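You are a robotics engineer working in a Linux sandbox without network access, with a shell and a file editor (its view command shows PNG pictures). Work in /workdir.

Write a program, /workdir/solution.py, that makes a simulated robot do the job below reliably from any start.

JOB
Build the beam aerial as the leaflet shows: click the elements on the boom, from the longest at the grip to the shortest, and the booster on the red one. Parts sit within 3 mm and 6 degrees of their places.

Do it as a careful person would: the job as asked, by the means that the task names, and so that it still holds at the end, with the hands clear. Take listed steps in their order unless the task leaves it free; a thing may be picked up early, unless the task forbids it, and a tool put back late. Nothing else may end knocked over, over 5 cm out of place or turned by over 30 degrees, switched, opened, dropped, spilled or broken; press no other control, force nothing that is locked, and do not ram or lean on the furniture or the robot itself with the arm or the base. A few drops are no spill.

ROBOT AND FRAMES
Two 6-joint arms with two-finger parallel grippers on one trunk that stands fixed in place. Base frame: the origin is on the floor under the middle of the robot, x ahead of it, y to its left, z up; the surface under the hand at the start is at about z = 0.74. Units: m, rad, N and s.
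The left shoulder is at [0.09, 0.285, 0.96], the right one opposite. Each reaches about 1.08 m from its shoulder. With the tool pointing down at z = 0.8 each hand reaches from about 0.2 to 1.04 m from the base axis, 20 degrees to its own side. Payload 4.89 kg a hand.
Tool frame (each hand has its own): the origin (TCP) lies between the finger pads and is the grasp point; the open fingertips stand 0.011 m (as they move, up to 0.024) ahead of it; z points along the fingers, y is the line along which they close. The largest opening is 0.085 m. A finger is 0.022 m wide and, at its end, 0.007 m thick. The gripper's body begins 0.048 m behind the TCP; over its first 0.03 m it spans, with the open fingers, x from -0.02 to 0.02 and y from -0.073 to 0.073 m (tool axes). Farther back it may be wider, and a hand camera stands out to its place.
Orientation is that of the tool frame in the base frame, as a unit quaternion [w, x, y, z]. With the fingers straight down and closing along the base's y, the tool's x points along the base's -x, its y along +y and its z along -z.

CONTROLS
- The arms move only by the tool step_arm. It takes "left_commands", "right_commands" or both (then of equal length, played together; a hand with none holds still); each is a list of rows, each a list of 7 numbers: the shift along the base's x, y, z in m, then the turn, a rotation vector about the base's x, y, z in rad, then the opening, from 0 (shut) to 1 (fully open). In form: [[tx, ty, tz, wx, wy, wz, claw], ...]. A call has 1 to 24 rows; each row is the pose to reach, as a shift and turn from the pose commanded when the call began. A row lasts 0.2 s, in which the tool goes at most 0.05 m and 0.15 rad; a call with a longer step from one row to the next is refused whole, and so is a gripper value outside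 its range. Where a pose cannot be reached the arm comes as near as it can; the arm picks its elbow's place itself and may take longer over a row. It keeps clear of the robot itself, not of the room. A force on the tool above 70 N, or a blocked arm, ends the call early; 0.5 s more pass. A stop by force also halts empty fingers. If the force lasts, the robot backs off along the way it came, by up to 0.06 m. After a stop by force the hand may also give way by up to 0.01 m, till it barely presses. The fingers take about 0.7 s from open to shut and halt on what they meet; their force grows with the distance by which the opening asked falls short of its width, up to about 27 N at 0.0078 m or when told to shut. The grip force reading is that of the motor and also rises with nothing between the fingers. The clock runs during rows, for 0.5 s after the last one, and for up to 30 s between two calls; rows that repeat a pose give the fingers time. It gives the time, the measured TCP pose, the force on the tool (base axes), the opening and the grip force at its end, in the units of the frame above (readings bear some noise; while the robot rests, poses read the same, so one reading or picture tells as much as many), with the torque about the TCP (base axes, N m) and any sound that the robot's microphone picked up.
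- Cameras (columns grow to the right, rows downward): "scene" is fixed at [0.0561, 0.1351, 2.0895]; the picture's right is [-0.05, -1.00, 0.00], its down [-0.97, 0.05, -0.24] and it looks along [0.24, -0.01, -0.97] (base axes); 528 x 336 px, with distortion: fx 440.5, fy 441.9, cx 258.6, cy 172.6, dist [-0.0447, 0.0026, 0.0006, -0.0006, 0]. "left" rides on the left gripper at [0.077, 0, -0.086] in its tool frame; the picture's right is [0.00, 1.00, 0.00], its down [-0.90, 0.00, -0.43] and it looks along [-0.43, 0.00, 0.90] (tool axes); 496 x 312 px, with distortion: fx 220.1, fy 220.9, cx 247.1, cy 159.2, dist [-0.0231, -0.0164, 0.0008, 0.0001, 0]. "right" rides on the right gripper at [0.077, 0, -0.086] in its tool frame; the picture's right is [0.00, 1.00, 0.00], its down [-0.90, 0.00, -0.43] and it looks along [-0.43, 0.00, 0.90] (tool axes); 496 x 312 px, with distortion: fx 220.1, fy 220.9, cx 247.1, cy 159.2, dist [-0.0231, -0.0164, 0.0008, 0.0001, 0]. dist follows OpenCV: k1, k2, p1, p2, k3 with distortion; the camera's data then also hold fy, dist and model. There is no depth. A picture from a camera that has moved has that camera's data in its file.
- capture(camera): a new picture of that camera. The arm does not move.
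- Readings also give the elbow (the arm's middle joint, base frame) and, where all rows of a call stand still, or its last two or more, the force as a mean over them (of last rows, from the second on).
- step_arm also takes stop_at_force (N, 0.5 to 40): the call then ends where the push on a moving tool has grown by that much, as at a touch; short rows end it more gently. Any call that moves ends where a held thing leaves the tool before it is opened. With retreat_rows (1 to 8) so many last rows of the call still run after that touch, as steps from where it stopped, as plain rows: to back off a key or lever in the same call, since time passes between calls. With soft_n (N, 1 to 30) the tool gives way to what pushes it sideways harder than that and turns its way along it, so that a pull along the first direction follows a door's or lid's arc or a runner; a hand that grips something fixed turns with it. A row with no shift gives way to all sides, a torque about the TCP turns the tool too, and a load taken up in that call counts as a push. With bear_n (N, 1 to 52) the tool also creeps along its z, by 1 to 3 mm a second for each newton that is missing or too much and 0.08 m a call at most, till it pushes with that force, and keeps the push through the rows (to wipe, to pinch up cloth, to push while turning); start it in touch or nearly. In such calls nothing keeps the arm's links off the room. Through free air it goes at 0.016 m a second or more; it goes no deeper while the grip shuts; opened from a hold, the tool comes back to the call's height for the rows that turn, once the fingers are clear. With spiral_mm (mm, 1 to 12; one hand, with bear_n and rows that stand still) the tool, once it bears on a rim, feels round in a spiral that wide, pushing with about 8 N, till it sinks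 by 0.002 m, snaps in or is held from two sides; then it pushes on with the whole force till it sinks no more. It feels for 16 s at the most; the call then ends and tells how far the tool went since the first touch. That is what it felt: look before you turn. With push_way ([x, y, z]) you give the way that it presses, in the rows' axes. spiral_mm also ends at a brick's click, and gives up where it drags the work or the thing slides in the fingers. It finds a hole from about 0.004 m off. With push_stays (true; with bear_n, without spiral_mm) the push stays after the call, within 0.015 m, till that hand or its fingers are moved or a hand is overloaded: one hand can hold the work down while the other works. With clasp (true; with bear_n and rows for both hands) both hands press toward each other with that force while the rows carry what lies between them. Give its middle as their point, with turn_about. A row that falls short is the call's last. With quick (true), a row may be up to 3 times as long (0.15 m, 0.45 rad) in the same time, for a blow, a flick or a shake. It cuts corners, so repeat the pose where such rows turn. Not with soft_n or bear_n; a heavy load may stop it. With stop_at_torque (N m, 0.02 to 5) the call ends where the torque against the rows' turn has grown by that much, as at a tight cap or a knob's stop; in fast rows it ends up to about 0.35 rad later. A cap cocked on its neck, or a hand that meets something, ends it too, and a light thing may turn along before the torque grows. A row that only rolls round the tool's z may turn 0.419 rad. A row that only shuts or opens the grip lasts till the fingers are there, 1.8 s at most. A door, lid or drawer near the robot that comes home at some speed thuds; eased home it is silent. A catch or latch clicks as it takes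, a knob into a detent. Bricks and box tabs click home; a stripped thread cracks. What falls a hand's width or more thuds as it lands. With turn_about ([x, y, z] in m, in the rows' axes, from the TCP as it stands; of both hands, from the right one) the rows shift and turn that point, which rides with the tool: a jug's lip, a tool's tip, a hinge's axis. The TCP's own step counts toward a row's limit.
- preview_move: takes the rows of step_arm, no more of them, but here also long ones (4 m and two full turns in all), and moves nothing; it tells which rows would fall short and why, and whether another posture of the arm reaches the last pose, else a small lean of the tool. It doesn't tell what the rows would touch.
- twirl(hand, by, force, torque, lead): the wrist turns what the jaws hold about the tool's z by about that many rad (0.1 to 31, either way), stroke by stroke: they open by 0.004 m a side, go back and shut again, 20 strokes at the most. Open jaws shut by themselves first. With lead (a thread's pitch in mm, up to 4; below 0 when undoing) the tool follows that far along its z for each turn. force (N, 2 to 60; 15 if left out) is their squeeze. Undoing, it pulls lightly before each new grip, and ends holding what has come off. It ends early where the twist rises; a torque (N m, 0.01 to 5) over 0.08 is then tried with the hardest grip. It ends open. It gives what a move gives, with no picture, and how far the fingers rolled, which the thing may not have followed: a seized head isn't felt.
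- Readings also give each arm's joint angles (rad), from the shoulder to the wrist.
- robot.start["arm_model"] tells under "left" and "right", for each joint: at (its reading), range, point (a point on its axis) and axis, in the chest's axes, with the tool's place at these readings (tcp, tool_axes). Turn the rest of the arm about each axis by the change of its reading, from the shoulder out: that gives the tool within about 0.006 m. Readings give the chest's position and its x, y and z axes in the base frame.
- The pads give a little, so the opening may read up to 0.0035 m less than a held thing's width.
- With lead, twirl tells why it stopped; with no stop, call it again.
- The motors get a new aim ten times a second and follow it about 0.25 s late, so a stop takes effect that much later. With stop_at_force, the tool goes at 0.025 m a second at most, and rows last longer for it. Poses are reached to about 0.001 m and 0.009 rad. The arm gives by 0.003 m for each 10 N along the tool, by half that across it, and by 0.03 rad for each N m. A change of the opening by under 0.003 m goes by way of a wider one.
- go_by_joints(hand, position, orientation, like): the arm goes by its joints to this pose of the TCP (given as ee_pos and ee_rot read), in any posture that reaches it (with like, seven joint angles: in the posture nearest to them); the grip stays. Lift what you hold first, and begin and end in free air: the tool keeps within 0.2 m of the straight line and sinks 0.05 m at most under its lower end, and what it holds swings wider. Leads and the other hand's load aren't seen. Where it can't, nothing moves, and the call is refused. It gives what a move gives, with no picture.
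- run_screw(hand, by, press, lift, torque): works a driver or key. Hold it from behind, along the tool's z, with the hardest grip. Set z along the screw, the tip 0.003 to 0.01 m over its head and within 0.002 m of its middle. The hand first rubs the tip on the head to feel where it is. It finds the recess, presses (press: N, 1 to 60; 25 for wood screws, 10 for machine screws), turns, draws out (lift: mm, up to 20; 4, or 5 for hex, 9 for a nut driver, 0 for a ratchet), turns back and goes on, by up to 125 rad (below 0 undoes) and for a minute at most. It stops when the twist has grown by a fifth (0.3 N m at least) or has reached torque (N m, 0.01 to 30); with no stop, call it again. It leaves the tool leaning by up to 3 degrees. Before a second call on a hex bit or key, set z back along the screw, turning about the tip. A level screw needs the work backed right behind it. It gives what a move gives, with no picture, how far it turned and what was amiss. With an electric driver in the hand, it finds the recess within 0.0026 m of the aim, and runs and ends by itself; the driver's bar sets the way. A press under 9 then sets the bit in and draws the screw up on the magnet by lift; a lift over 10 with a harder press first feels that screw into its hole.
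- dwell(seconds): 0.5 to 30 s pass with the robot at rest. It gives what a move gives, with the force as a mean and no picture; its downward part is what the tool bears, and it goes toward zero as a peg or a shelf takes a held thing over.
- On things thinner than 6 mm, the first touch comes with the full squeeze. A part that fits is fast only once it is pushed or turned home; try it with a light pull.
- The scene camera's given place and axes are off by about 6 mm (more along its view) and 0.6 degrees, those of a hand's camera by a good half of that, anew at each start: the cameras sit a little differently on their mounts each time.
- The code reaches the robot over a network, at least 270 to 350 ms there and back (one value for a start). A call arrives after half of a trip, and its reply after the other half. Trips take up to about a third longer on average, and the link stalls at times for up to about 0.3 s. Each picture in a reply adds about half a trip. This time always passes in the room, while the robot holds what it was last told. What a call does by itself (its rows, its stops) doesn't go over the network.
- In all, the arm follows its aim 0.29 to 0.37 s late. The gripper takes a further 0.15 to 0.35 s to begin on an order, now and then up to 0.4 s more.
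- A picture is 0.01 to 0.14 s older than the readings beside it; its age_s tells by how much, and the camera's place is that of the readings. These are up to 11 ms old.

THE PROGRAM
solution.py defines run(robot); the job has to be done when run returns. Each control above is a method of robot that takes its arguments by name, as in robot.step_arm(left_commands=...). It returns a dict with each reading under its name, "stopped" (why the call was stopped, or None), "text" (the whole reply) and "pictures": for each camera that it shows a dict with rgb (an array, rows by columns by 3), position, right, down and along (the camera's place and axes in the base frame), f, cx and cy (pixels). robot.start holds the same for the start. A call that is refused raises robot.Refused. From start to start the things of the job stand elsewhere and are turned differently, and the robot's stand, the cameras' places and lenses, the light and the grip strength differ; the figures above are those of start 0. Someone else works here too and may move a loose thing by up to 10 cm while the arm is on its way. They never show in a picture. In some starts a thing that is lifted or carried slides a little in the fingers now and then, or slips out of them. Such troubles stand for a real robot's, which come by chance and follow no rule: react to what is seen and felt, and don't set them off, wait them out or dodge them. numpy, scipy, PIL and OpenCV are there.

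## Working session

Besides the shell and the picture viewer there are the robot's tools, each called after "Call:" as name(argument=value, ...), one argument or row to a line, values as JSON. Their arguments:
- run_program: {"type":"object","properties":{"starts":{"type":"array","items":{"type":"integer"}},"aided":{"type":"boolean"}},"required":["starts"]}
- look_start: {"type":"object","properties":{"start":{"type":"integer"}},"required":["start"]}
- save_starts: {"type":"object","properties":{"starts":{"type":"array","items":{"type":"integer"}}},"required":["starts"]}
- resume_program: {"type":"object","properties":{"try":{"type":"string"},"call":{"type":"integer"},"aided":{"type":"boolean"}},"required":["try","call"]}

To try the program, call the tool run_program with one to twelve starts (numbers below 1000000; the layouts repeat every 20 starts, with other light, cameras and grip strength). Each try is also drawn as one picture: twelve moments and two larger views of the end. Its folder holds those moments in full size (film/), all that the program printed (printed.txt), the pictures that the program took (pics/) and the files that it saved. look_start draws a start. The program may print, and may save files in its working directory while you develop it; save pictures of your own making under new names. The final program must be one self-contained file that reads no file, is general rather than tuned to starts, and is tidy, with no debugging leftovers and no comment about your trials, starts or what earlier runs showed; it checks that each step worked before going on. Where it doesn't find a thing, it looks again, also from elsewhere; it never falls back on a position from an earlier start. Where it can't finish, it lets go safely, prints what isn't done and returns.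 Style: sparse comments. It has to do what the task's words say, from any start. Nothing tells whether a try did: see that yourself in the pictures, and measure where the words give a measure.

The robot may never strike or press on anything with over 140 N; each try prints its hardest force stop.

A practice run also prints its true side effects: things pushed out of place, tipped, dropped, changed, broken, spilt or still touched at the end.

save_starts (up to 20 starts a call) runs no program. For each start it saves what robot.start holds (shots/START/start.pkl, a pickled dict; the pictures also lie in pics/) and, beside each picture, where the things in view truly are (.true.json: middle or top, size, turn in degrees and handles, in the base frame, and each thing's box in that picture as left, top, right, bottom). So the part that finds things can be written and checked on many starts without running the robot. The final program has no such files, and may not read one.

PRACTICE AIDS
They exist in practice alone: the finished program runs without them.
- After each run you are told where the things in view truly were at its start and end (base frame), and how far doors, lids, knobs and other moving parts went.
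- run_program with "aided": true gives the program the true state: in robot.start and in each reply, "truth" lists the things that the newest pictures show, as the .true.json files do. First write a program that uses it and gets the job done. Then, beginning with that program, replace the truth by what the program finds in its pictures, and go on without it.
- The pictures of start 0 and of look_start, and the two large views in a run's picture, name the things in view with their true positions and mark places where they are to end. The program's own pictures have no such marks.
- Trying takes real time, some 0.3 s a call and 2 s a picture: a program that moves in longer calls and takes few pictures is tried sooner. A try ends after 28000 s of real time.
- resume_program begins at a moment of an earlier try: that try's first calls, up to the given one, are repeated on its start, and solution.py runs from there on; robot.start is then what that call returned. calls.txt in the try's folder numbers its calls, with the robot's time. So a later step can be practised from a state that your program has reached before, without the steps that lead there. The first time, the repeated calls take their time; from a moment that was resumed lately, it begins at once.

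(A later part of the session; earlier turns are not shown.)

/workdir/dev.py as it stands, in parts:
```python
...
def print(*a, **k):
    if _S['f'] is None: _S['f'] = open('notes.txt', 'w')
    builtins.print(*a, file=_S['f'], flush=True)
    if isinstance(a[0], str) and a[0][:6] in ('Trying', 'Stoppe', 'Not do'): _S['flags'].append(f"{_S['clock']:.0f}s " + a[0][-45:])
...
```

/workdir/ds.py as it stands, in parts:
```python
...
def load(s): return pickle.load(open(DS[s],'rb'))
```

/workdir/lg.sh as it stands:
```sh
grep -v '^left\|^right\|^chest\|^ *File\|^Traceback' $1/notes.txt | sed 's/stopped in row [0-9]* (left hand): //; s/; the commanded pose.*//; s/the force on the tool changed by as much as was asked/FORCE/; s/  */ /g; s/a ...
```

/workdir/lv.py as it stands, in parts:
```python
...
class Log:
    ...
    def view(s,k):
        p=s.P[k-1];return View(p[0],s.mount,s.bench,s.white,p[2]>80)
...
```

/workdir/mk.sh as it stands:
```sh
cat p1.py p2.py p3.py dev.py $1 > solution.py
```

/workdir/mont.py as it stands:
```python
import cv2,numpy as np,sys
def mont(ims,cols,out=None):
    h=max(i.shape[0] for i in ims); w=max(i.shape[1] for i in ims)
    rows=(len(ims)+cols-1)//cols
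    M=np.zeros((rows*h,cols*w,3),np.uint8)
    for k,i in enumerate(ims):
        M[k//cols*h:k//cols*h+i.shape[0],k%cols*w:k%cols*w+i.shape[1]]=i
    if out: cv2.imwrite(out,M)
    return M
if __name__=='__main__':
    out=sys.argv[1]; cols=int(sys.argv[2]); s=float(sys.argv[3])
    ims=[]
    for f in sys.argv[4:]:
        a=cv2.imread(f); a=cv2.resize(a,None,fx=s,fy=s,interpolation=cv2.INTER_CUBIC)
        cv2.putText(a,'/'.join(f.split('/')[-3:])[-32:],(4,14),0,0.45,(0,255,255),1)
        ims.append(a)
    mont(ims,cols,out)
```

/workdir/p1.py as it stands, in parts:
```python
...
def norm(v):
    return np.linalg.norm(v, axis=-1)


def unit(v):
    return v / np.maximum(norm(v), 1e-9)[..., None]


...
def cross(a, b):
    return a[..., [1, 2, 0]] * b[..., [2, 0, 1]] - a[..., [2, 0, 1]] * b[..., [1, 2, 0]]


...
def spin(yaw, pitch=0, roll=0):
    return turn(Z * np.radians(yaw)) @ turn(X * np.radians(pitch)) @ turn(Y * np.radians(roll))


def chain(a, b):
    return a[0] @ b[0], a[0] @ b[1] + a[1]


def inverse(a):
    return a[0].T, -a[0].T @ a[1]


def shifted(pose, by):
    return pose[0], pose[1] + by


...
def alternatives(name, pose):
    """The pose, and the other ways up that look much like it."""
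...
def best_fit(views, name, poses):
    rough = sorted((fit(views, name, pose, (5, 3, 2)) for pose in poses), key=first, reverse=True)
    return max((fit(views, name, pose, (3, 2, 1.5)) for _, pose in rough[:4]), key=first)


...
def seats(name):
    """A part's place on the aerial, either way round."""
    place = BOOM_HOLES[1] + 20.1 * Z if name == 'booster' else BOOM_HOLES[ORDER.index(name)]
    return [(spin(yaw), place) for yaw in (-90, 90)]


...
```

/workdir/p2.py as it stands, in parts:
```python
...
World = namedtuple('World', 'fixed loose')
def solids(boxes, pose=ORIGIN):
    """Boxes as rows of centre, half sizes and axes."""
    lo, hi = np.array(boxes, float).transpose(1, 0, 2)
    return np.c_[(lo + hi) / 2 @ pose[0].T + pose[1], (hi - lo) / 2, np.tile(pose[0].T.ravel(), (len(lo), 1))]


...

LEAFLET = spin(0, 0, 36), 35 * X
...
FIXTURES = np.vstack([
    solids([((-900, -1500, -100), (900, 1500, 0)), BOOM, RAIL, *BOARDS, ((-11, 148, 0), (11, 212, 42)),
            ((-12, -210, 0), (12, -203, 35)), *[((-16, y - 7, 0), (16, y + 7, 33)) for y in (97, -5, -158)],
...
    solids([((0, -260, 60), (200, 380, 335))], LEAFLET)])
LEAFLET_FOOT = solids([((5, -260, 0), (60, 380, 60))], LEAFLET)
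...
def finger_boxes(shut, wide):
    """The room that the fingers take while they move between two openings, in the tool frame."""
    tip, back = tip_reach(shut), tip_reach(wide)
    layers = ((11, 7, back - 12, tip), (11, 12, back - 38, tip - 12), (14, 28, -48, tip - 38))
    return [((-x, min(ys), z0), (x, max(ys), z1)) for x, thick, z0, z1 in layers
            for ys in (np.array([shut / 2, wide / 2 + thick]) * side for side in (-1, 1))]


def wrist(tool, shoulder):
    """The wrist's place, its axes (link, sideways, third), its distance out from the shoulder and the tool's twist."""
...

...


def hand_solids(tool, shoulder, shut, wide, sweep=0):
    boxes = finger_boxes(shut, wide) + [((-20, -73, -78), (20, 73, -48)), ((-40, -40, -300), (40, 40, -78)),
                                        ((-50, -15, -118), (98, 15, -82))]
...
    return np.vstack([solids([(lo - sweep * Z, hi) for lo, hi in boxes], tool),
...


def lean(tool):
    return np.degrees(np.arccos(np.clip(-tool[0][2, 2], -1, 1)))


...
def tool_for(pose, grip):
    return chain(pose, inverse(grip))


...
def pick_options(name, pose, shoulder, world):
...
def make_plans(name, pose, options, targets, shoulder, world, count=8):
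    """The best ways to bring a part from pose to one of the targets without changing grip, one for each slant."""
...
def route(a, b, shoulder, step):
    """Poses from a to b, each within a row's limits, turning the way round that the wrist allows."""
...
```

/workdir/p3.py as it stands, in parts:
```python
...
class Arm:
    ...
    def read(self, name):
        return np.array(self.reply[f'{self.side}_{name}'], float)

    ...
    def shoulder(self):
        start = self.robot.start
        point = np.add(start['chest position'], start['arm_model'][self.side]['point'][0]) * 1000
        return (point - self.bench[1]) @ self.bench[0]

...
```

```bash
cd /workdir
python3 - <<'E'
s=open('p2.py').read()
s=s.replace("""((130, -900, 0), (400, -380, 330)), ((-260, -900, 0), (0, -400, 13))]),""","""((130, -900, 0), (400, -380, 330)), ((-260, -900, 0), (0, -400, 13)),
            SIDE_WALL]),""")
s=s.replace("LEAFLET = spin(0, 0, 36), 35 * X\n","LEAFLET = spin(0, 0, 36), 35 * X\nSIDE_WALL = (-1500, 465, -700), (900, 900, 1500)\n")
old=s[s.index('def hand_solids'):s.index('def lean')]
new='''def arm_solids(tool, shoulder):
    """The wrist and the forearm, with the elbow up."""
    (R, joint), out, _ = wrist(tool, shoulder)
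    sideways, up = R[:, 1], joint[2] - shoulder[2]
    ahead, span = cross(sideways, Z), np.clip(np.hypot(out, up), 100, 815)
    rise = np.arctan2(up, out) + np.arccos((425 ** 2 + span ** 2 - 392 ** 2) / (850 * span))
    elbow = shoulder + 425 * (np.cos(rise) * ahead + np.sin(rise) * Z)
    along = unit(joint + 134 * sideways - elbow)
    forearm = np.c_[along, sideways, cross(along, sideways)], elbow
    return np.vstack([solids([((-50, -50, -50), (60, 180, 50))], (R, joint)),
                      solids([((-60, -190, -60), (60, 55, 60)), ((60, -55, -48), (392, 48, 48))], forearm)])


def hand_solids(tool, shoulder, shut, wide, sweep=0):
    boxes = finger_boxes(shut, wide) + [((-20, -73, -78), (20, 73, -48)), ((-40, -40, -300), (40, 40, -78)),
                                        ((-50, -15, -118), (98, 15, -82))]
    ends = [tool, shifted(tool, -sweep * tool[0][:, 2])][:1 + (sweep > 0)]
    return np.vstack([solids([(lo - sweep * Z, hi) for lo, hi in boxes], tool),
                      *[arm_solids(end, shoulder) for end in ends]])


'''
s=s.replace(old,new)
open('p2.py','w').write(s)
E
sh mk.sh; python3 - <<'E'
from lv import *
import json,glob
def maxy(S): return (S[:,1]+(abs(S[:,6:].reshape(-1,3,3)[:,:,1])*S[:,3:6]).sum(1))
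o=[]
for s in range(20):
    st=pickle.load(open(f'shots/{s}/start.pkl','rb'));T=json.load(open(f'shots/{s}/pics/000_scene.true.json'))
    T=T['things'] if isinstance(T,dict) and 'things' in T else T
    b=np.array([t for t in T if t['name']=='aerial boom'][0]['centre'])*1000
    class R: start=st
    a=Arm(R,'left');a.bench=(AXES,np.array([b[0],b[1],740]));S=arm_solids(a.pose,a.shoulder)
    el=S[1,:3]+S[1,9:12]*67.5
    o.append((maxy(S).max().round(),norm(el+a.bench[1]-np.array(st['left_elbow'])*1000).round()))
print(np.array(o).T)
E=[]
for r in sorted(glob.glob('runs/016*')):
    L=Log(r[5:]);sh=(np.array([60,420,960.])-L.bench[1])@L.bench[0]
    for p in L.P[1:]:
        t=chain(inverse(L.bench),p[1]);E.append([wrist(t,sh)[2],*np.degrees(p[7]),maxy(arm_solids(t,sh)).max()])
E=np.array(E);print('twist err',abs(E[:,0]-E[:,7]).max(),abs(E[:,0]+E[:,7]).max());print(E.min(0),E.max(0));print(np.sort(E[:,-1])[-12:])
# the path that was blocked in 59
L=Log('016_start59');k=41;p=L.P[k-1];sh=(np.array([60,420,960.])-L.bench[1])@L.bench[0];t=chain(inverse(L.bench),p[1])
pose=best_fit([L.view(i) for i in (39,40,41)],'yellow',alternatives('yellow',L.P[38][5]['yellow']))[1]
W=World(FIXTURES[[i for i in range(len(FIXTURES)) if FIXTURES[i,1]<600]],LEAFLET_FOOT)
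pl=make_plans('yellow',pose,pick_options('yellow',pose,sh,W),seats('yellow'),sh,W)[0];tool=tool_for(pose,pl.grasp.grip)
print([round(maxy(arm_solids(q,sh)).max()) for q in route(t,shifted(tool,-40*tool[0][:,2]),sh,35)])
E
sh lg.sh runs/016_start60 | awk '/^\[1[5-9].s|^\[2[0-9].s|^ \.|^Try/' | sed -n '1,22p' | cut -c1-150
```

```text
[[448. 420. 410. 432. 457. 380. 424. 412. 395. 375. 410. 413. 421. 421. 399. 479. 392. 457. 408. 409.]
 [  9.   8.   5.   8.   7.   9.  10.   8.  10.   9.   6.   6.   7.   8.   6.   5.   6.   6.   8.   4.]]
twist err 0.18796270754996414 322.334103496637
[-161.11  -25.9   -19.82    0.     37.47   56.89   45.78 -161.12  104.43] [161.16  60.5   64.57   0.   157.11 237.32 131.21 161.17 487.58]
[432.94 433.02 433.29 433.61 433.86 434.09 434.17 435.48 443.04 449.82 469.2  487.58]
[415, 407, 400, 395, 392, 392, 395, 401, 410, 421, 435, 451, 469, 487, 507, 526, 545, 562, 576]
 . step_arm ['heard: snap'] None
 . preview_move ["(row 13: the arm would meet the robot's body; short by 0.001 m and 0.157 rad; another post"] None
[163s p23] inspect red 88 [0.48 0.44 0.45] [-210. 132. 14.] [ 89 -13 88] ERR [-0.3 -0.1 -0.6] -2
[163s p23] aside red cost 3.9 w 28.0 12.0 lean 22 15 to [-85. 180. 12.] [-30 0 90] out [ 0. 0. 40.]
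[169s p24] hover 0.43
[188s p25] gripped 27.8 28.0 [-210. 132. 14.] [ 89 -13 87] ERR [-0.1 -0.1 -0.5] -3
[220s p28] inspect red 101 [0.41 0.54 0.52] [-84. 179. 12.] [-30 0 89] ERR [ 0.6 -0.3 -0. ] -1
[220s p28] seat red cost 5.9 w 28.0 12.0 lean 29 60 to [ 0. 72. 38.] [90 0 0] out [ 0. 0. 40.]
[225s p29] hover 0.51
[244s p30] gripped 27.9 28.0 [-84. 180. 12.] [-30 0 89] ERR [-0.1 0.2 0.1] -1
 . preview_move ['(row 13: joint 6 at its end (1 is at the shoulder); short by 0.005 m and 2.88 rad; another'] None
Trying again: no way was found for the red part.
[249s p30] put away red cost 1.4 w 28.0 12.0 lean False 30 to [-85. 180. 12.] [-30 0 90] out False
[282s p33] inspect red 101 [0.53 0.48 0.46] [-84. 179. 11.] [-30 0 88] ERR [ 0.1 -0.3 -0.7] -2
[282s p33] seat red cost 5.8 w 28.0 12.0 lean 28 60 to [ 0. 72. 38.] [90 0 0] out [ 0. 0. 40.]
 . preview_move ['(row 13: joint 6 at its end (1 is at the shoulder); short by 0.002 m and 1.344 rad; anothe'] None
[282s p33] seat red cost 7.9 w 28.0 12.0 lean 28 60 to [ 0. 72. 38.] [-90 0 0] out [ 0. 0. 40.]
[282s p33] aside red cost 3.2 w 28.0 12.0 lean 21 23 to [-85. -20. 12.] [-30 0 90] out [ 0. 0. 40.]
[294s p34] hover 0.59
 . step_arm ['heard: snap'] None
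 . step_arm ['heard: snap'] None
 . step_arm ['heard: snap'] None
```

```bash
cd /workdir && ls && wc -l p1.py p2.py p3.py dev.py && cat p3.py
```

```text
a.txt
ba0.py
cal.pkl
cal2.pkl
col.pkl
colfit.py
collect.py
colp.py
colst.py
d0.npy
d20.npy
d25.npy
d26.npy
d31.npy
dev.py
dimfit.py
dims.py
dims2.py
ds.py
dv.py
e.txt
fit0.py
geo.py
gv.py
lab.pkl
lab.py
labv.py
lg.sh
lib0.py
lv.py
mk.sh
mkcal.py
mont.py
ortho.py
ov.py
p1.py
p2.py
p3.py
pics
runs
shots
solution.py
start0
t.py
t2.py
t_cal.py
t_plan.py
t_search.py
up.py
v
x1.py
x2.py
x3.py
  499 p1.py
  222 p2.py
  511 p3.py
   56 dev.py
 1288 total


# ---------------------------------------------------------------- the arm

class Setback(Exception):
    """A step didn't work; the job looks again and goes on from what it sees."""


class Arm:
    def __init__(self, robot, side):
        self.robot, self.side, self.reply = robot, side, robot.start
        self.bench = ORIGIN
        self.opening = 85
        self.clicks = 0

    def call(self, control, **arguments):
        """Keeps count of the fast joints: one that takes is heard to snap, one that gives to pop."""
        reply = getattr(self.robot, control)(**arguments)
        heard = ' '.join(line for line in reply['text'].splitlines() if line.startswith('heard'))
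        self.clicks += heard.count('snap') - heard.count('pop')
        return reply

    def read(self, name):
        return np.array(self.reply[f'{self.side}_{name}'], float)

    @property
    def pose_in_base(self):
        return Rotation.from_quat(np.roll(self.read('ee_rot'), -1)).as_matrix(), self.read('ee_pos') * 1000

    @property
    def pose(self):
        return chain(inverse(self.bench), self.pose_in_base)

    @property
    def gap(self):
        return self.read('finger_gap') * 1000

    @property
    def shoulder(self):
        start = self.robot.start
        point = np.add(start['chest position'], start['arm_model'][self.side]['point'][0]) * 1000
        return (point - self.bench[1]) @ self.bench[0]

    def rows(self, poses):
        (R, p), to_base = self.pose, self.bench[0]
        return [[*(to_base @ (pose[1] - p) / 1000), *(to_base @ Rotation.from_matrix(pose[0] @ R.T).as_rotvec()),
                 self.opening / 85] for pose in poses]

    def play(self, poses, **options):
        """Goes through poses. Returns whether it got to the end."""
        for begin in range(0, len(poses), 23):
            rows = self.rows(poses[begin:begin + 23])
            self.reply = self.call('step_arm', **{f'{self.side}_commands': rows + rows[-1:]}, **options)
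            if self.reply['stopped'] or 'out of reach' in self.reply['text']:
                return False
        return True

    def can_play(self, poses):
        rows = self.rows(poses[::-1][::len(poses) // 24 + 1][::-1])
        try:
            return 'fall short' not in self.call('preview_move', **{f'{self.side}_commands': rows})['text']
        except self.robot.Refused:
            return False

    def go(self, pose, step=40, **options):
        return self.play(route(self.pose, pose, self.shoulder, step), **options)

    def shift(self, by, step=15, **options):
        return self.go(shifted(self.pose, by), step, **options)

    def settle(self, pose):
        """Corrects the hand till its fingertips are where pose has them."""
        for _ in range(4):
            miss = chain(self.pose, (AXES, 30 * Z))[1] - chain(pose, (AXES, 30 * Z))[1]
            if norm(miss) < .35 and angle(self.pose[0], pose[0]) < .7:
                break
            self.go(pose, 10)

    def grip(self, opening):
        self.opening = min(opening, 85)
        self.play([self.pose] * 4)

    def push(self, force, floor):
        """Pushes down in small steps till something clicks, the force is reached or the TCP is as low as floor."""
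        before = self.clicks
        for _ in range(60):
            if self.clicks > before or self.read('ft_force')[2] > force or self.pose[1][2] < floor:
                break
            self.shift(-.6 * Z)


# ---------------------------------------------------------------- the job

# x, y, z of the TCP and the tool's heading, pitch and roll.
OVERVIEW = [(-120, 150, 190, 0, 12, 0), (-190, 140, 190, 0, 12, 0), (-120, -20, 190, 0, 12, 0),
            (-190, -160, 190, 0, 12, 0), (-120, -190, 190, 0, 12, 0)]
CALIBRATION = [(-120, -120, 120, 75, 0, 0), (10, -70, 130, 0, 0, -25), (-40, 0, 120, 0, -20, 0),
               (10, 50, 130, 0, 0, 25), (-100, 100, 120, -75, 0, 0)]
OUTSKIRTS = [(-170, -300, 170, 0, 12, 0), (-90, -330, 170, -30, 0, 0), (30, -170, 180, 0, -12, 0),
             (40, -10, 180, 0, -12, 0), (30, 150, 180, 0, -12, 0), (-40, 290, 170, 30, 0, 0), (-130, 300, 190, 0, 15, 0)]
ALONG_BOOM = [(-20, y, 135, 0, pitch, 0) for y, pitch in zip(range(-200, 151, 50), (-15, 10) * 4)]
PARKING = np.vstack([grid((-85, -235), range(-260, 221, 40), [0]), grid((-190, -140, -90), (240, 290), [0])])
CARRY_HEIGHT = 85
SEATED_SCORE = 20
GOOD_PLAN = 14
ATTEMPTS = 10


class Job:
    def __init__(self, robot):
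        self.arm = Arm(robot, 'left')
        self.mount, self.white = np.zeros(6), 1
        self.poses = {}
        self.seated, self.doubts = [], []
        self.held = self.grasp = None

    def world(self, *without):
        parts = {name: part_solids(name, pose) for name, pose in self.poses.items() if name not in without}
        return World(np.vstack([FIXTURES] + [parts[name] for name in parts if name in self.seated]),
                     np.vstack([LEAFLET_FOOT] + [parts[name] for name in parts if name not in self.seated]))

    # ------------------------------------------------------------ getting about

    def find_path(self, start, goal, name, grasp, lead=(), tail=()):
        """Poses that lead from start to goal through free air, with the named part in the hand, or None."""
        arm, things = self.arm, np.vstack([*self.world(name), LOW_AIR])
        openings = [grasp.width] * 2 if name else sorted((arm.gap, arm.opening))

        def room(tool):
            load = [part_solids(name, chain(tool, grasp.grip))] if name else []
            return gaps(np.vstack([hand_solids(tool, arm.shoulder, *openings), *load]), things)

        needed = np.minimum(np.minimum(room(start), room(goal)) - 1.5, 8)
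        for detour, rise in itertools.product((False, True), (0, 20, 45, 80)):
            top = max(start[1][2], goal[1][2]) + rise
            stops = [shifted(end, (top - end[1][2]) * Z) for end in (start, goal) if rise]
            if detour:
                stops.insert(len(stops) // 2, (DOWN, np.array([-70, np.clip(goal[1][1], -150, 100), top])))
            stops = [start, *stops, goal]
            path = [pose for a, b in zip(stops, stops[1:]) for pose in route(a, b, arm.shoulder, 35)]
            if all((room(pose) > needed).all() for pose in path) and arm.can_play([*lead, *path, *tail]):
                return path
        return None

    def follow(self, path):
        if not self.arm.play(path):
            raise Setback(f'the arm was held up on its way: {self.arm.reply["stopped"]}')

    def travel(self, goal, then=None):
        """Returns False, without moving, where there is no way to goal and on from there."""
        path = self.find_path(self.arm.pose, goal, self.held, self.grasp, tail=[then] if then else [])
        if path:
            self.follow(path)
        return path is not None

    def back_off(self):
        arm = self.arm
        arm.shift(-40 * arm.pose[0][:, 2], 8)
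        arm.shift(max(CARRY_HEIGHT + 15 - arm.pose[1][2], 1) * Z)

    # ------------------------------------------------------------ looking

    def look(self):
        picture = self.arm.call('capture', camera='left')['pictures']['left']
        return View(picture, self.mount, self.arm.bench, self.white, self.arm.opening > 80)

    def tour(self, stops):
        self.arm.opening = 85
        return [self.look() for x, y, z, heading, pitch, roll in stops
                if self.travel((spin(heading, roll, pitch) @ DOWN, np.array([x, y, z], float)))]

    def find_work(self):
        """Finds the bench, and the camera's true seat on the hand, from the holes in boom and rack."""
        arm = self.arm
        for place in ((470, 160, 1150), (560, 60, 1200), (480, 280, 1200), (450, -80, 1200)):
            arm.bench = ORIGIN
            arm.go((spin(0, 0, 9) @ DOWN, np.array(place, float)))
            quality, bench = find_bench(self.look(), 740)
            if quality < .18:
                continue
            arm.bench = bench
            views = self.tour(OVERVIEW + CALIBRATION)
            found = calibrate(views, bench)
            if found:
                self.white = white_balance(views)
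                self.mount, arm.bench = found
                return [View(view.picture, self.mount, arm.bench, self.white) for view in views]
            arm.shift(100 * Z)
        raise Setback("the boom wasn't found")

    def taken_spots(self, name):
        """Where a part need not be looked for: at other parts, and where something else was taken for it."""
        return [spot for owner, spot in self.doubts if owner == name] + [
            centre(other, pose) for other, pose in self.poses.items() if {name, other} != {'red', 'booster'}]

    def take_stock(self, views):
        """Checks the known poses against new views and searches them for the parts that aren't known."""
        self.forget_moved(views)
        for name in ORDER:
            if name not in self.poses:
                score, pose = search(views, name, self.taken_spots(name))
                note('search', name, round(score), pose=pose and (name, pose))
                if score > 20:
                    self.poses[name] = pose

    def forget_moved(self, views, but=None):
        for name in [name for name in self.poses if name != but and name not in self.seated]:
            chosen = best_views(views, centre(name, self.poses[name]), 3)
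            shares = [share for share in (support(view, name, self.poses[name]) for view in chosen) if share is not None]
            if len(shares) > 1 and max(shares) < .17:
                note('gone', name, np.round(shares, 2))
                del self.poses[name]

    def close_views(self, name, count):
        self.arm.opening = 85
        options = viewpoints(centre(name, self.poses[name]), self.arm.shoulder, self.world())
        views, used = [], [Z]

        def cost(option):
            turning = angle(option[2][0], self.arm.pose[0]) / 600
            return option[0] + turning - 2 * min(norm(option[1] - other) for other in used)

        for _ in range(count + 8):
            if options and len(views) < count:
                options.sort(key=cost)
                _, way, tool = options.pop(0)
                if self.travel(tool):
                    views.append(self.look())
                    used.append(way)
        return views

    def inspect(self, name, bar=35):
        """Measures a part from close by. Returns its score, or 0 if it isn't there; if seen elsewhere, notes that."""
        views = self.close_views(name, 3)
        guess = self.poses.pop(name)
        if len(views) < 2:
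            return 0
        self.forget_moved(views)
        score, pose = fit(views, name, guess)
        if on_seat(name, guess) and on_seat(name, pose) and score > SEATED_SCORE:
            note('on seat', name, round(score), pose=(name, pose))
            self.poses[name] = pose
            return score
        score, pose = best_fit(views, name, alternatives(name, guess))
        if score < SURE_SCORE:
            score, pose = max((score, pose), fit_at(views, name, centre(name, pose)), key=first)
        if score < SURE_SCORE:
            score, pose = max((score, pose), search(views, name, self.taken_spots(name)), key=first)
        shares = [support(view, name, pose) or 0 for view in views]
        note('inspect', name, round(score), np.round(shares, 2), pose=(name, pose))
        if score < bar:
            return 0
        self.poses[name] = pose
        return score * (np.median(shares) > .2 and norm(centre(name, pose) - centre(name, guess)) < 25)

    def locate(self, name):
        """Finds and measures a part, looking farther each time that it isn't found. Returns its score."""
        tours = 0
        for _ in range(8):
            if name not in self.poses:
                self.take_stock(self.tour(OVERVIEW + OUTSKIRTS * (tours > 0 or bool(self.doubts))))
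                tours += 1
            if name in self.poses:
                spot = centre(name, self.poses[name])
                score = self.inspect(name, max(38 - 3 * tours, 25))
                if score:
                    return score
                if tours and name not in self.poses:
                    self.doubts.append((name, spot))
            else:
                self.doubts.clear()
        self.doubts.clear()
        raise Setback(f"the {name} part wasn't found")

    def review(self):
        """Looks along the aerial and strikes off the parts that aren't on their seats."""
        views = self.tour(ALONG_BOOM)
        for name in list(self.seated):
            score, pose = fit_on_seat(views, name)
            note('review', name, round(score), pose=(name, pose))
            if score < SEATED_SCORE or not on_seat(name, pose):
                self.seated.remove(name)

    # ------------------------------------------------------------ handling

    def seat_plans(self, name, pose, world):
        options = pick_options(name, pose, self.arm.shoulder, world)
        return make_plans(name, pose, options, seats(name), self.arm.shoulder, world)

    def parking_plans(self, name):
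        """Plans that lay a part, held or not, on a free spot from which it can be seated when its turn comes."""
        pose, shoulder, world = self.poses.get(name), self.arm.shoulder, self.world(name)
        options = pick_options(name, pose, shoulder, world) if pose else [self.grasp._replace(cost=0)]
        later = world._replace(fixed=np.vstack([world.fixed] + [part_solids(other, seats(other)[0])
                                                                for other in ORDER[:ORDER.index(name)]]))
        things = np.vstack([later.fixed[1:], *self.world()[1:]])
        here = (pose or self.arm.pose)[1]
        for spot in sorted(PARKING, key=lambda spot: norm(spot - here) + 150 * (spot[0] < -200 or spot[1] > 230)):
            for targets in resting_poses(name, spot) if options else ():
                targets = [target for target in targets if gaps(part_solids(name, target), things).min() > 14]
                for plan in make_plans(name, pose, options, targets, shoulder, world, 3):
                    onward = plan.cost < options[0].cost + 9 and self.seat_plans(name, plan.target, later)
                    if onward and onward[0].cost < 10:
                        yield plan

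    def pick(self, name, plan):
        """Grips a part and lifts it. Returns False, without moving, where the arm can't follow the whole plan."""
        arm, grasp, pose = self.arm, plan.grasp, self.poses[name]
        tool, place = tool_for(pose, grasp.grip), tool_for(plan.target, grasp.grip)
        back = -tool[0][:, 2]
        rise = max(CARRY_HEIGHT - centre(name, pose)[2] - plan.way_out[2], 1) * Z
        lifted = shifted(tool, plan.way_out + rise)
        arm.opening = grasp.wide
        there = self.find_path(arm.pose, shifted(tool, back * 40), None, None, tail=[tool])
        if not (there and self.find_path(lifted, shifted(place, 30 * Z), name, grasp, there + [tool, lifted], [place])):
            return False
        self.follow(there)
        share = support(self.look(), name, pose)
        note('hover', share)
        if share is not None and share < .15:
            raise Setback(f'the {name} part has moved')
        clear = arm.go(shifted(tool, back * 22), 10, stop_at_force=6)
        if clear:
            arm.settle(shifted(tool, back * 22))
        if not (clear and arm.go(tool, 3, stop_at_force=6)):
            self.back_off()
            raise Setback(f'the fingers met something at the {name} part')
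        arm.settle(tool)
        offset = chain(inverse(arm.pose), pose)[1] * (1, 0, 1) + grasp.grip[1] * Y
        arm.grip(0)
        if abs(arm.gap - grasp.width + .5) > 2.5:
            note('gap', arm.gap, grasp.width)
            arm.grip(grasp.wide)
            self.back_off()
            raise Setback(f"the fingers didn't get the {name} part")
        self.held, self.grasp = name, grasp._replace(grip=(grasp.grip[0], offset))
        del self.poses[name]
        note('gripped', arm.gap, grasp.width, held=self.look())
        arm.shift(plan.way_out * .4, 4)
        arm.play(route(arm.pose, shifted(tool, plan.way_out), arm.shoulder, 10)
                 + route(shifted(tool, plan.way_out), lifted, arm.shoulder, 15))
        self.check_hold()
        return True

    def check_hold(self):
        if self.arm.gap < self.grasp.width - 4:
            name, self.held = self.held, None
            raise Setback(f'the {name} part slipped out of the fingers')

    def carry(self, target):
        """Brings the held part to hang over target. Returns False, without moving, where there is no way."""
        place = tool_for(target, self.grasp.grip)
        arrived = self.travel(shifted(place, 30 * Z), place)
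        self.check_hold()
        return arrived

    def let_go(self, target):
        self.arm.grip(self.grasp.wide)
        self.poses[self.held], self.held = target, None
        self.back_off()

    def lay_down(self, target):
        if not self.carry(target):
            return False
        arm, place = self.arm, tool_for(target, self.grasp.grip)
        arm.go(shifted(place, -Z), 2, stop_at_force=3)
        arm.push(1.5, place[1][2] - 5)
        self.let_go(target)
        return True

    def put_away(self):
        """Lays the held part on a free spot or, failing that, on what is under the hand."""
        for plan in itertools.islice(self.parking_plans(self.held), 12):
            note('put away', self.held, plan=plan)
            if self.lay_down(plan.target):
                return
        self.arm.shift(-chain(self.arm.pose, self.grasp.grip)[1][2] * Z, 3, stop_at_force=3)
        self.let_go(chain(self.arm.pose, self.grasp.grip))

    def insert(self, target):
        """Feels for the seat with the held part's pegs and presses till it clicks."""
        name, arm = self.held, self.arm
        if not self.carry(target):
            raise Setback(f'no way was found for the {name} part')
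        note('over seat', held=self.look())
        place, before = tool_for(target, self.grasp.grip), arm.clicks
        # The boom lies loose, and the first hole is outside its cradle: more than a touch on the rim tips it.
        touch = 3 if name == ORDER[0] else 5
        for offset in ((0, 0),):
            aim = shifted(place, (*offset, 0))
            if arm.go(shifted(aim, 15 * Z), 4, stop_at_force=3):
                arm.settle(shifted(aim, 15 * Z))
                arm.go(shifted(aim, 1.5 * Z), 1.2, stop_at_force=touch)
            if arm.clicks <= before:
                arm.push(touch, place[1][2] - 8)
            self.check_hold()
            entered = arm.pose[1][2] < place[1][2] + 4.5
            note('touched', arm.pose[1][2] - place[1][2], arm.clicks - before, arm.read('ft_force'))
            if entered and arm.clicks <= before:
                arm.push(10, place[1][2] - 8)
                note('pressed', arm.pose[1][2] - place[1][2], arm.clicks - before, arm.read('ft_force'))
            if entered or arm.clicks > before:
                return self.let_go(target)
            arm.go(shifted(aim, 30 * Z), 4)
        raise Setback(f"the {name} part didn't go into its seat")

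    def press(self, name):
        """Presses a part home with the fingertips: an element on both rods, the booster on its top."""
        arm = self.arm
        arm.opening, height = (0, 24.2) if name == 'booster' else (48, 8.9)
        point = seats(name)[0][1] + (height + tip_reach(arm.opening)) * Z
        for yaw in sorted((-90, 90), key=lambda yaw: abs(wrist((spin(yaw) @ DOWN, point), arm.shoulder)[2])):
            tool = spin(yaw) @ DOWN, point
            if self.travel(shifted(tool, 50 * Z), tool):
                before = arm.clicks
                arm.settle(shifted(tool, 50 * Z))
                arm.go(shifted(tool, Z), 3, stop_at_force=3)
                if arm.clicks <= before:
                    arm.push(4.5 if name == ORDER[0] else 8, point[2] - 3)
                note('press', name, arm.pose[1][2] - point[2], arm.clicks - before)
                return self.back_off()

    # ------------------------------------------------------------ the steps

    def move_aside(self, name):
        for plan in itertools.islice(self.parking_plans(name), 12):
            note('aside', name, plan=plan)
            if self.pick(name, plan):
                if not self.lay_down(plan.target):
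                    self.put_away()
                return True
        return False

    def clear_way(self, name):
        """Moves aside a loose part that is in the way of the named one."""
        pose = self.poses[name]
        for other in [other for other in self.poses if other != name and other not in self.seated]:
            if norm(self.poses[other][1] - pose[1]) < 130:
                plans = self.seat_plans(name, pose, self.world(name, other))
                if plans and plans[0].cost < GOOD_PLAN - 3 and self.inspect(other) and self.move_aside(other):
                    return True
        return False

    def fetch(self, name):
        """Seats a part where there is a good grip for that; if not, first makes room or lays it down anew."""
        def seat(plans):
            for plan in plans:
                note('seat', name, plan=plan)
                if self.pick(name, plan):
                    self.insert(plan.target)
                    return True
            return False

        plans = self.seat_plans(name, self.poses[name], self.world(name))
        good = [plan for plan in plans if plan.cost < GOOD_PLAN]
        if not (seat(good) or (not good and self.clear_way(name)) or self.move_aside(name) or seat(plans[len(good):])):
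            raise Setback(f'no grip was found for the {name} part')

    def secure(self, name):
        """Presses on the part just set, and then on the others, till all have been heard to click."""
        others = sorted(self.seated, key=lambda other: norm(self.poses[other][1] - self.poses[name][1]))
        for part in [name] + others:
            if self.arm.clicks <= len(self.seated):
                self.press(part)
        if self.arm.clicks <= len(self.seated):
            self.review()

    def mount_part(self, name):
        pressed = False
        for _ in range(ATTEMPTS):
            score = 0
            try:
                score = self.locate(name)
                if on_seat(name, self.poses[name]) and self.arm.clicks > len(self.seated):
                    self.seated.append(name)
                    return
                pressed = on_seat(name, self.poses[name], 3) and not pressed
                self.secure(name) if pressed else self.fetch(name)
            except Setback as setback:
                print(f'Trying again: {setback}.')
                if self.held:
                    self.put_away()
                elif name in self.poses and 0 < score < SURE_SCORE:
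                    self.doubts.append((name, centre(name, self.poses.pop(name))))
        raise Setback(f"the {name} part couldn't be fitted")

    def build(self):
        self.take_stock(self.find_work())
        for _ in range(2 * len(ORDER)):
            if self.missing():
                self.mount_part(self.missing()[0])
            if not self.missing():
                self.review()
            if not self.missing():
                return

    def missing(self):
        return [name for name in ORDER if name not in self.seated]


def run(robot):
    job = Job(robot)
    try:
        Arm(robot, 'right').go((DOWN, np.array([500., -450, 1120])))
        job.build()
    except (Setback, robot.Refused) as trouble:
        print(f'Stopped: {trouble}.')
        if job.held:
            job.put_away()
    job.arm.shift(100 * Z)
    print(f'Not done: {", ".join(job.missing())}.' if job.missing() else 'The aerial is built.')
```

```bash
cd /workdir && cat p2.py && cat dev.py && cat mk.sh lg.sh
```

```text
# ---------------------------------------------------------------- planning

Grasp = namedtuple('Grasp', 'cost width wide grip')
Plan = namedtuple('Plan', 'cost grasp way_out target')
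World = namedtuple('World', 'fixed loose')


def solids(boxes, pose=ORIGIN):
    """Boxes as rows of centre, half sizes and axes."""
    lo, hi = np.array(boxes, float).transpose(1, 0, 2)
    return np.c_[(lo + hi) / 2 @ pose[0].T + pose[1], (hi - lo) / 2, np.tile(pose[0].T.ravel(), (len(lo), 1))]


def part_solids(name, pose):
    return solids(list(zip(SHAPES[name].lo, SHAPES[name].hi)), pose)


def gaps(a, b):
    """How far each solid of b is at least from all of a; below zero they overlap. 20 at most."""
    result = np.full(len(b), 20.)
    axes_a, axes_b = a[:, 6:].reshape(-1, 3, 3), b[:, 6:].reshape(-1, 3, 3)
    offset = a[:, None, :3] - b[:, :3]
    rough = norm(np.maximum(abs(np.einsum('jkl,ijl->ijk', axes_b, offset)) - b[:, 3:6], 0))
    i, j = np.nonzero(rough < norm(a[:, None, 3:6]) + 20)
    skew = cross(axes_a[i, :, None], axes_b[j, None]).reshape(-1, 9, 3)
    ways = np.concatenate([axes_a[i], axes_b[j], np.where(norm(skew)[..., None] > .01, unit(skew), Z)], 1)
    extent = sum(dot(abs(ways @ axes.transpose(0, 2, 1)), half[:, None])
                 for axes, half in ((axes_a[i], a[i, 3:6]), (axes_b[j], b[j, 3:6])))
    np.minimum.at(result, j, (abs(dot(ways, offset[i, j, None])) - extent).max(1))
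    return result


LEAFLET = spin(0, 0, 36), 35 * X
SIDE_WALL = (-1500, 465, -700), (900, 900, 1500)
FIXTURES = np.vstack([
    solids([((-900, -1500, -100), (900, 1500, 0)), BOOM, RAIL, *BOARDS, ((-11, 148, 0), (11, 212, 42)),
            ((-12, -210, 0), (12, -203, 35)), *[((-16, y - 7, 0), (16, y + 7, 33)) for y in (97, -5, -158)],
            ((-5, -900, 0), (300, -360, 110)), ((130, -900, 0), (400, -380, 330)), ((-260, -900, 0), (0, -400, 13)),
            SIDE_WALL]),
    solids([((0, -260, 60), (200, 380, 335))], LEAFLET)])
LEAFLET_FOOT = solids([((5, -260, 0), (60, 380, 60))], LEAFLET)
LOW_AIR = solids([((-900, -1500, -100), (900, 1500, 42))])


def tip_reach(gap):
    return np.interp(gap, (0, 18, 26, 38, 51, 85), (24, 24.2, 23.6, 22.5, 20.8, 11))


def finger_boxes(shut, wide):
    """The room that the fingers take while they move between two openings, in the tool frame."""
    tip, back = tip_reach(shut), tip_reach(wide)
    layers = ((11, 7, back - 12, tip), (11, 12, back - 38, tip - 12), (14, 28, -48, tip - 38))
    return [((-x, min(ys), z0), (x, max(ys), z1)) for x, thick, z0, z1 in layers
            for ys in (np.array([shut / 2, wide / 2 + thick]) * side for side in (-1, 1))]


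def wrist(tool, shoulder):
    """The wrist's place, its axes (link, sideways, third), its distance out from the shoulder and the tool's twist."""
    R, p = tool
    knuckle = p - 242 * R[:, 2]
    out = (knuckle - shoulder)[:2]
    heading = turn(Z * (np.arctan2(out[1], out[0]) + np.arcsin(134 / max(norm(out), 134))))
    link = unit(cross(R[:, 2], heading[:, 1]))
    joint = knuckle - 100 * link
    twist = np.degrees(np.arctan2(cross(R[:, 0], link) @ -R[:, 2], -link @ R[:, 0]))
    frame = np.c_[link, heading[:, 1], cross(link, heading[:, 1])], joint
    return frame, (joint - shoulder) @ heading[:, 0], twist


def arm_solids(tool, shoulder):
    """The wrist and the forearm, with the elbow up."""
    (R, joint), out, _ = wrist(tool, shoulder)
    sideways, up = R[:, 1], joint[2] - shoulder[2]
    ahead, span = cross(sideways, Z), np.clip(np.hypot(out, up), 100, 815)
    rise = np.arctan2(up, out) + np.arccos((425 ** 2 + span ** 2 - 392 ** 2) / (850 * span))
    elbow = shoulder + 425 * (np.cos(rise) * ahead + np.sin(rise) * Z)
    along = unit(joint + 134 * sideways - elbow)
    forearm = np.c_[along, sideways, cross(along, sideways)], elbow
    return np.vstack([solids([((-50, -50, -50), (60, 180, 50))], (R, joint)),
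                      solids([((-60, -190, -60), (60, 55, 60)), ((60, -55, -48), (392, 48, 48))], forearm)])


def hand_solids(tool, shoulder, shut, wide, sweep=0):
    boxes = finger_boxes(shut, wide) + [((-20, -73, -78), (20, 73, -48)), ((-40, -40, -300), (40, 40, -78)),
                                        ((-50, -15, -118), (98, 15, -82))]
    ends = [tool, shifted(tool, -sweep * tool[0][:, 2])][:1 + (sweep > 0)]
    return np.vstack([solids([(lo - sweep * Z, hi) for lo, hi in boxes], tool),
                      *[arm_solids(end, shoulder) for end in ends]])


def lean(tool):
    return np.degrees(np.arccos(np.clip(-tool[0][2, 2], -1, 1)))


def in_reach(tool, shoulder):
    _, out, twist = wrist(tool, shoulder)
    return 155 < out < 790 and abs(twist) < 165 and lean(tool) < 62


def hand_cost(tool, shoulder, width, wide, world):
    """What speaks against having the hand here, coming and going along its axis."""
    if not (in_reach(tool, shoulder) and in_reach(shifted(tool, -40 * tool[0][:, 2]), shoulder)):
        return np.inf
    hand = hand_solids(tool, shoulder, width, wide, 40)
    fixed, loose = gaps(hand, world.fixed).min(), gaps(hand, world.loose).min()
    if fixed < 1:
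        return np.inf
    return (max(3 - fixed, 0) + .6 * max(4 - loose, 0) + 8 * (loose < .5)
            + (lean(tool) / 40) ** 2 + (wrist(tool, shoulder)[2] / 180) ** 2)


def all_grasps(name):
    """Grips on either pair of a hub's upright faces, from all sides. Where a rod comes out, the tips stop short of it."""
    shape = SHAPES[name]
    for axis, slant, side in itertools.product((0, 1), np.arange(-180, 180, 7.5), (-1, 1)):
        way, across = turn(AXES[axis] * np.radians(slant)) @ -Z, side * AXES[axis]
        width = 2 * shape.hi[0, axis]
        if axis == 1 and name != 'booster':
            tips = [(4 - 2 * abs(np.sin(np.radians(2 * slant))), 6 * Z - 4.8 * way)]
        else:
            tips = [(.3 * axis + short / 4, shape.middle + (shape.middle[2] - 3 - short) * way) for short in (0, 3, 6, 9)]
        for (cost, tip), spare in itertools.product(tips, (12, 6)):
            grip = inverse((np.c_[cross(across, way), across, way], tip - way * tip_reach(width)))
            yield Grasp(cost + 1.2 * (spare < 10), width, width + spare, grip)


GRASPS = {name: list(all_grasps(name)) for name in ORDER}


def tool_for(pose, grip):
    return chain(pose, inverse(grip))


def way_out(name, pose, grasp, shoulder, world):
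    """The cost and the first leg of the freest way to lift a part out."""
    tool = tool_for(pose, grasp.grip)
    load = np.vstack([part_solids(name, pose), hand_solids(tool, shoulder, grasp.width, grasp.width)])
    things = np.vstack(world)
    weights = np.r_[np.full(len(world.fixed), 4), np.ones(len(world.loose))]
    touching = gaps(load, things)
    legs = [Z, -tool[0][:, 2]] + [unit(spin(yaw) @ X + rise * Z) for rise in (1, .2) for yaw in range(0, 360, 45)]
    best = np.inf, None
    for leg in legs[:1] if touching.min() < -5 else legs:
        stops = [leg * s for s in range(4, 41, 6)] + [leg * 40 + Z * s for s in range(8, 50, 8)]
        least = np.min([gaps(load + np.pad(stop, (0, 12)), things) for stop in stops], 0)
        cost = (np.maximum(np.minimum(touching, 1) - least - .5, 0) * weights).max() + (leg[2] < 1)
        best = min(best, (cost, leg * 40), key=first)
        if best[0] <= 1:
            break
    return best


def pick_options(name, pose, shoulder, world):
    options = []
    for grasp in GRASPS[name]:
        if -pose[0][2] @ grasp.grip[0][2] > .45:
            cost = grasp.cost + hand_cost(tool_for(pose, grasp.grip), shoulder, grasp.width, grasp.wide, world)
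            if cost < np.inf:
                options.append(grasp._replace(cost=cost))
    return sorted(options, key=first)


def make_plans(name, pose, options, targets, shoulder, world, count=8):
    """The best ways to bring a part from pose to one of the targets without changing grip, one for each slant."""
    plans = {}
    for grasp, (k, target) in itertools.product(options, enumerate(targets)):
        if len(plans) >= count and grasp.cost > sorted(plan.cost for plan in plans.values())[count - 1]:
            break
        key = k, grasp.grip[0].tobytes()
        to_beat = plans[key].cost if key in plans else np.inf
        if -target[0][2] @ grasp.grip[0][2] > .45 and grasp.cost < to_beat:
            cost = grasp.cost + hand_cost(tool_for(target, grasp.grip), shoulder, grasp.width, grasp.wide, world)
            if cost < to_beat:
                plans[key] = Plan(cost, grasp, None, target)
    plans = sorted(plans.values(), key=first)[:count]
    for k, plan in enumerate(plans if pose else ()):
        cost, leg = way_out(name, pose, plan.grasp, shoulder, world)
        plans[k] = plan._replace(cost=plan.cost + cost, way_out=leg)
    return sorted(plans, key=first)


def resting_poses(name, spot):
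    """Ways to lay a part on the table: upright first, then on a side."""
    x, y, _ = SHAPES[name].hi[0]
    rests = [(0, 0, 9 if name == 'booster' else 11), (0, 90, x), (0, -90, x)]
    if name == 'booster':
        rests += [(90, 0, y), (-90, 0, y)]
    for pitch, roll, height in rests:
        yield [(spin(yaw, pitch, roll), spot + height * Z) for yaw in range(0, 360, 30)]


def route(a, b, shoulder, step):
    """Poses from a to b, each within a row's limits, turning the way round that the wrist allows."""
    quat = Rotation.from_matrix(b[0] @ a[0].T).as_quat(canonical=True)
    yaw = 2 * np.arctan2(quat[2], quat[3])
    options = []
    for yaw in (yaw, yaw - 2 * np.pi, yaw + 2 * np.pi):
        tilt = Rotation.from_matrix(turn(-Z * yaw) @ b[0] @ a[0].T).as_rotvec()
        n = int(max(norm(b[1] - a[1]) / step, np.hypot(yaw, norm(tilt)) / .14)) + 1
        poses = [(turn(Z * yaw * s) @ turn(tilt * s) @ a[0], a[1] + (b[1] - a[1]) * s) for s in np.arange(1, n + 1) / n]
        twists = np.unwrap([wrist(pose, shoulder)[2] for pose in [a] + poses], period=360)
        options.append((max(abs(twists[1:]).max(), 174, abs(twists[0]) + 1), poses))
        if abs(twists[1:]).max() <= 174:
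            break
    return min(options, key=first)[1]


def viewpoints(point, shoulder, world):
    """Tool poses that give close views of point, each with its cost and the direction that it looks from."""
    options = []
    for heading, (pitch, roll) in itertools.product(range(0, 360, 30), ((-15, 0), (0, 0), (22, 0), (0, 22), (0, -22))):
        R = spin(heading, roll, pitch) @ DOWN
        for distance in (62, 82, 105):
            tool = R, point - R @ (20, 0, distance)
            hand = hand_solids(tool, shoulder, 85, 85)
            if in_reach(tool, shoulder) and gaps(hand, np.vstack([*world, LOW_AIR])).min() > 10:
                cost = distance / 100 + (wrist(tool, shoulder)[2] / 250) ** 2 + abs(roll) / 200
                options.append((cost, unit(tool[1] + R @ (77, 0, -86) - point), tool))
                break
    return options


# ---- dev
import pickle, time, builtins
_S = dict(job=None, truth=None, clock=0, pics=[], t0=time.time(), f=None, flags=[])
def print(*a, **k):
    if _S['f'] is None: _S['f'] = open('notes.txt', 'w')
    builtins.print(*a, file=_S['f'], flush=True)
    if isinstance(a[0], str) and a[0][:6] in ('Trying', 'Stoppe', 'Not do'): _S['flags'].append(f"{_S['clock']:.0f}s " + a[0][-45:])
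def _ypr(R): return Rotation.from_matrix(R).as_euler('ZXY', degrees=True).round().astype(int)
def note(*a, pose=None, held=None, plan=None):
    j = _S['job']; x = []
    if held: pose = j.held, chain(j.arm.pose, j.grasp.grip)
    if pose:
        n, P = pose; x += [P[1].round(), _ypr(P[0])]
        for t in _S['truth'] or ():
            if n in t['name'].split() and ('element' in t['name'] or n == 'booster'):
                mid = np.array([0, 0, 7.5 if n == 'booster' else 4.5 if n == 'red' else 2.5]); W = chain(j.arm.bench, P)
                e = W[1] + W[0] @ mid - np.array(t['centre']) * 1000; d = round(np.degrees(np.arccos(np.clip(P[0][2, 2], -1, 1))) - t.get('tilt', 0))
                x += ['ERR', e.round(1), d]
                if (norm(e) > 2.6 or abs(d) > 3) and a[0] != 'search': _S['flags'].append(f"{_S['clock']:.0f}s {a[0]} {n} ERR {e.round()} {d}")
    if plan:
        g = plan.grasp; n = a[1]
        x += ['cost', round(plan.cost, 1), 'w', g.width, g.wide - g.width, 'lean', n in j.poses and round(lean(tool_for(j.poses[n], g.grip))), round(lean(tool_for(plan.target, g.grip))), 'to', plan.target[1].round(), _ypr(plan.target[0]), 'out', plan.way_out is not None and plan.way_out.round()]
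        if a[0] != 'seat' or plan.cost > 6: _S['flags'].append(f"{_S['clock']:.0f}s {a[0]} {n} {plan.cost:.0f}")
    if a[0] in ('press', 'gone'): _S['flags'].append(f"{_S['clock']:.0f}s {a[0]} {a[1]}")
    print(f"[{_S['clock']:.0f}s p{len(_S['pics'])}]", *[round(float(v), 2) if isinstance(v, float) else v for v in list(a) + x])
class _Spy:
    def __init__(s, r): s.r = r; s.start = r.start; s.Refused = r.Refused; s.last = None
    def __getattr__(s, k):
        def f(**kw):
            if _S['clock'] > 2200: raise SystemExit('too long')
            o = getattr(s.r, k)(**kw)
            if 'truth' in o: _S['truth'] = o['truth']
            if 'clock' in o: _S['clock'] = o['clock']
            j = _S['job']
            if k == 'capture': _S['pics'].append((o['pictures'][kw['camera']], j.arm.pose_in_base, j.arm.opening, j.held, j.grasp and tuple(j.grasp), dict(j.poses), o.get('truth'), j.arm.read('joint angles')))
            h = [l for l in o['text'].split('\n') if 'heard' in l or 'reach' in l and k == 'step_arm']
            if h and h != ['heard: snap']: _S['flags'].append(f"{_S['clock']:.0f}s {h[0][:50]}")
            if k == 'preview_move':
                bad = 'fall short' in o['text']
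                if bad and not s.last: h.append(o['text'][o['text'].find('(row'):][:90].replace('\n', ' '))
                s.last = bad
            if h or o.get('stopped'): print('    .', k, h, o.get('stopped'))
            return o
        return f
_run, _init = run, Job.__init__
def _i(s, r): _init(s, r); _S['job'] = s
Job.__init__ = _i
def run(robot):
    np.set_printoptions(suppress=True, linewidth=200)
    try: _run(_Spy(robot))
    finally:
        j = _S['job']
        if j: pickle.dump((_S['pics'], j.mount, j.arm.bench, j.white), open('log.pkl', 'wb'))
        builtins.print('real', round(time.time() - _S['t0']), 'seated', len(j.seated), 'clicks', j.arm.clicks, '|', '; '.join(_S['flags'])[:700])
cat p1.py p2.py p3.py dev.py $1 > solution.py
grep -v '^left\|^right\|^chest\|^ *File\|^Traceback' $1/notes.txt | sed 's/stopped in row [0-9]* (left hand): //; s/; the commanded pose.*//; s/the force on the tool changed by as much as was asked/FORCE/; s/  */ /g; s/array//g' | grep -v '^ . step_arm \[\] FORCE' | cut -c1-170
```

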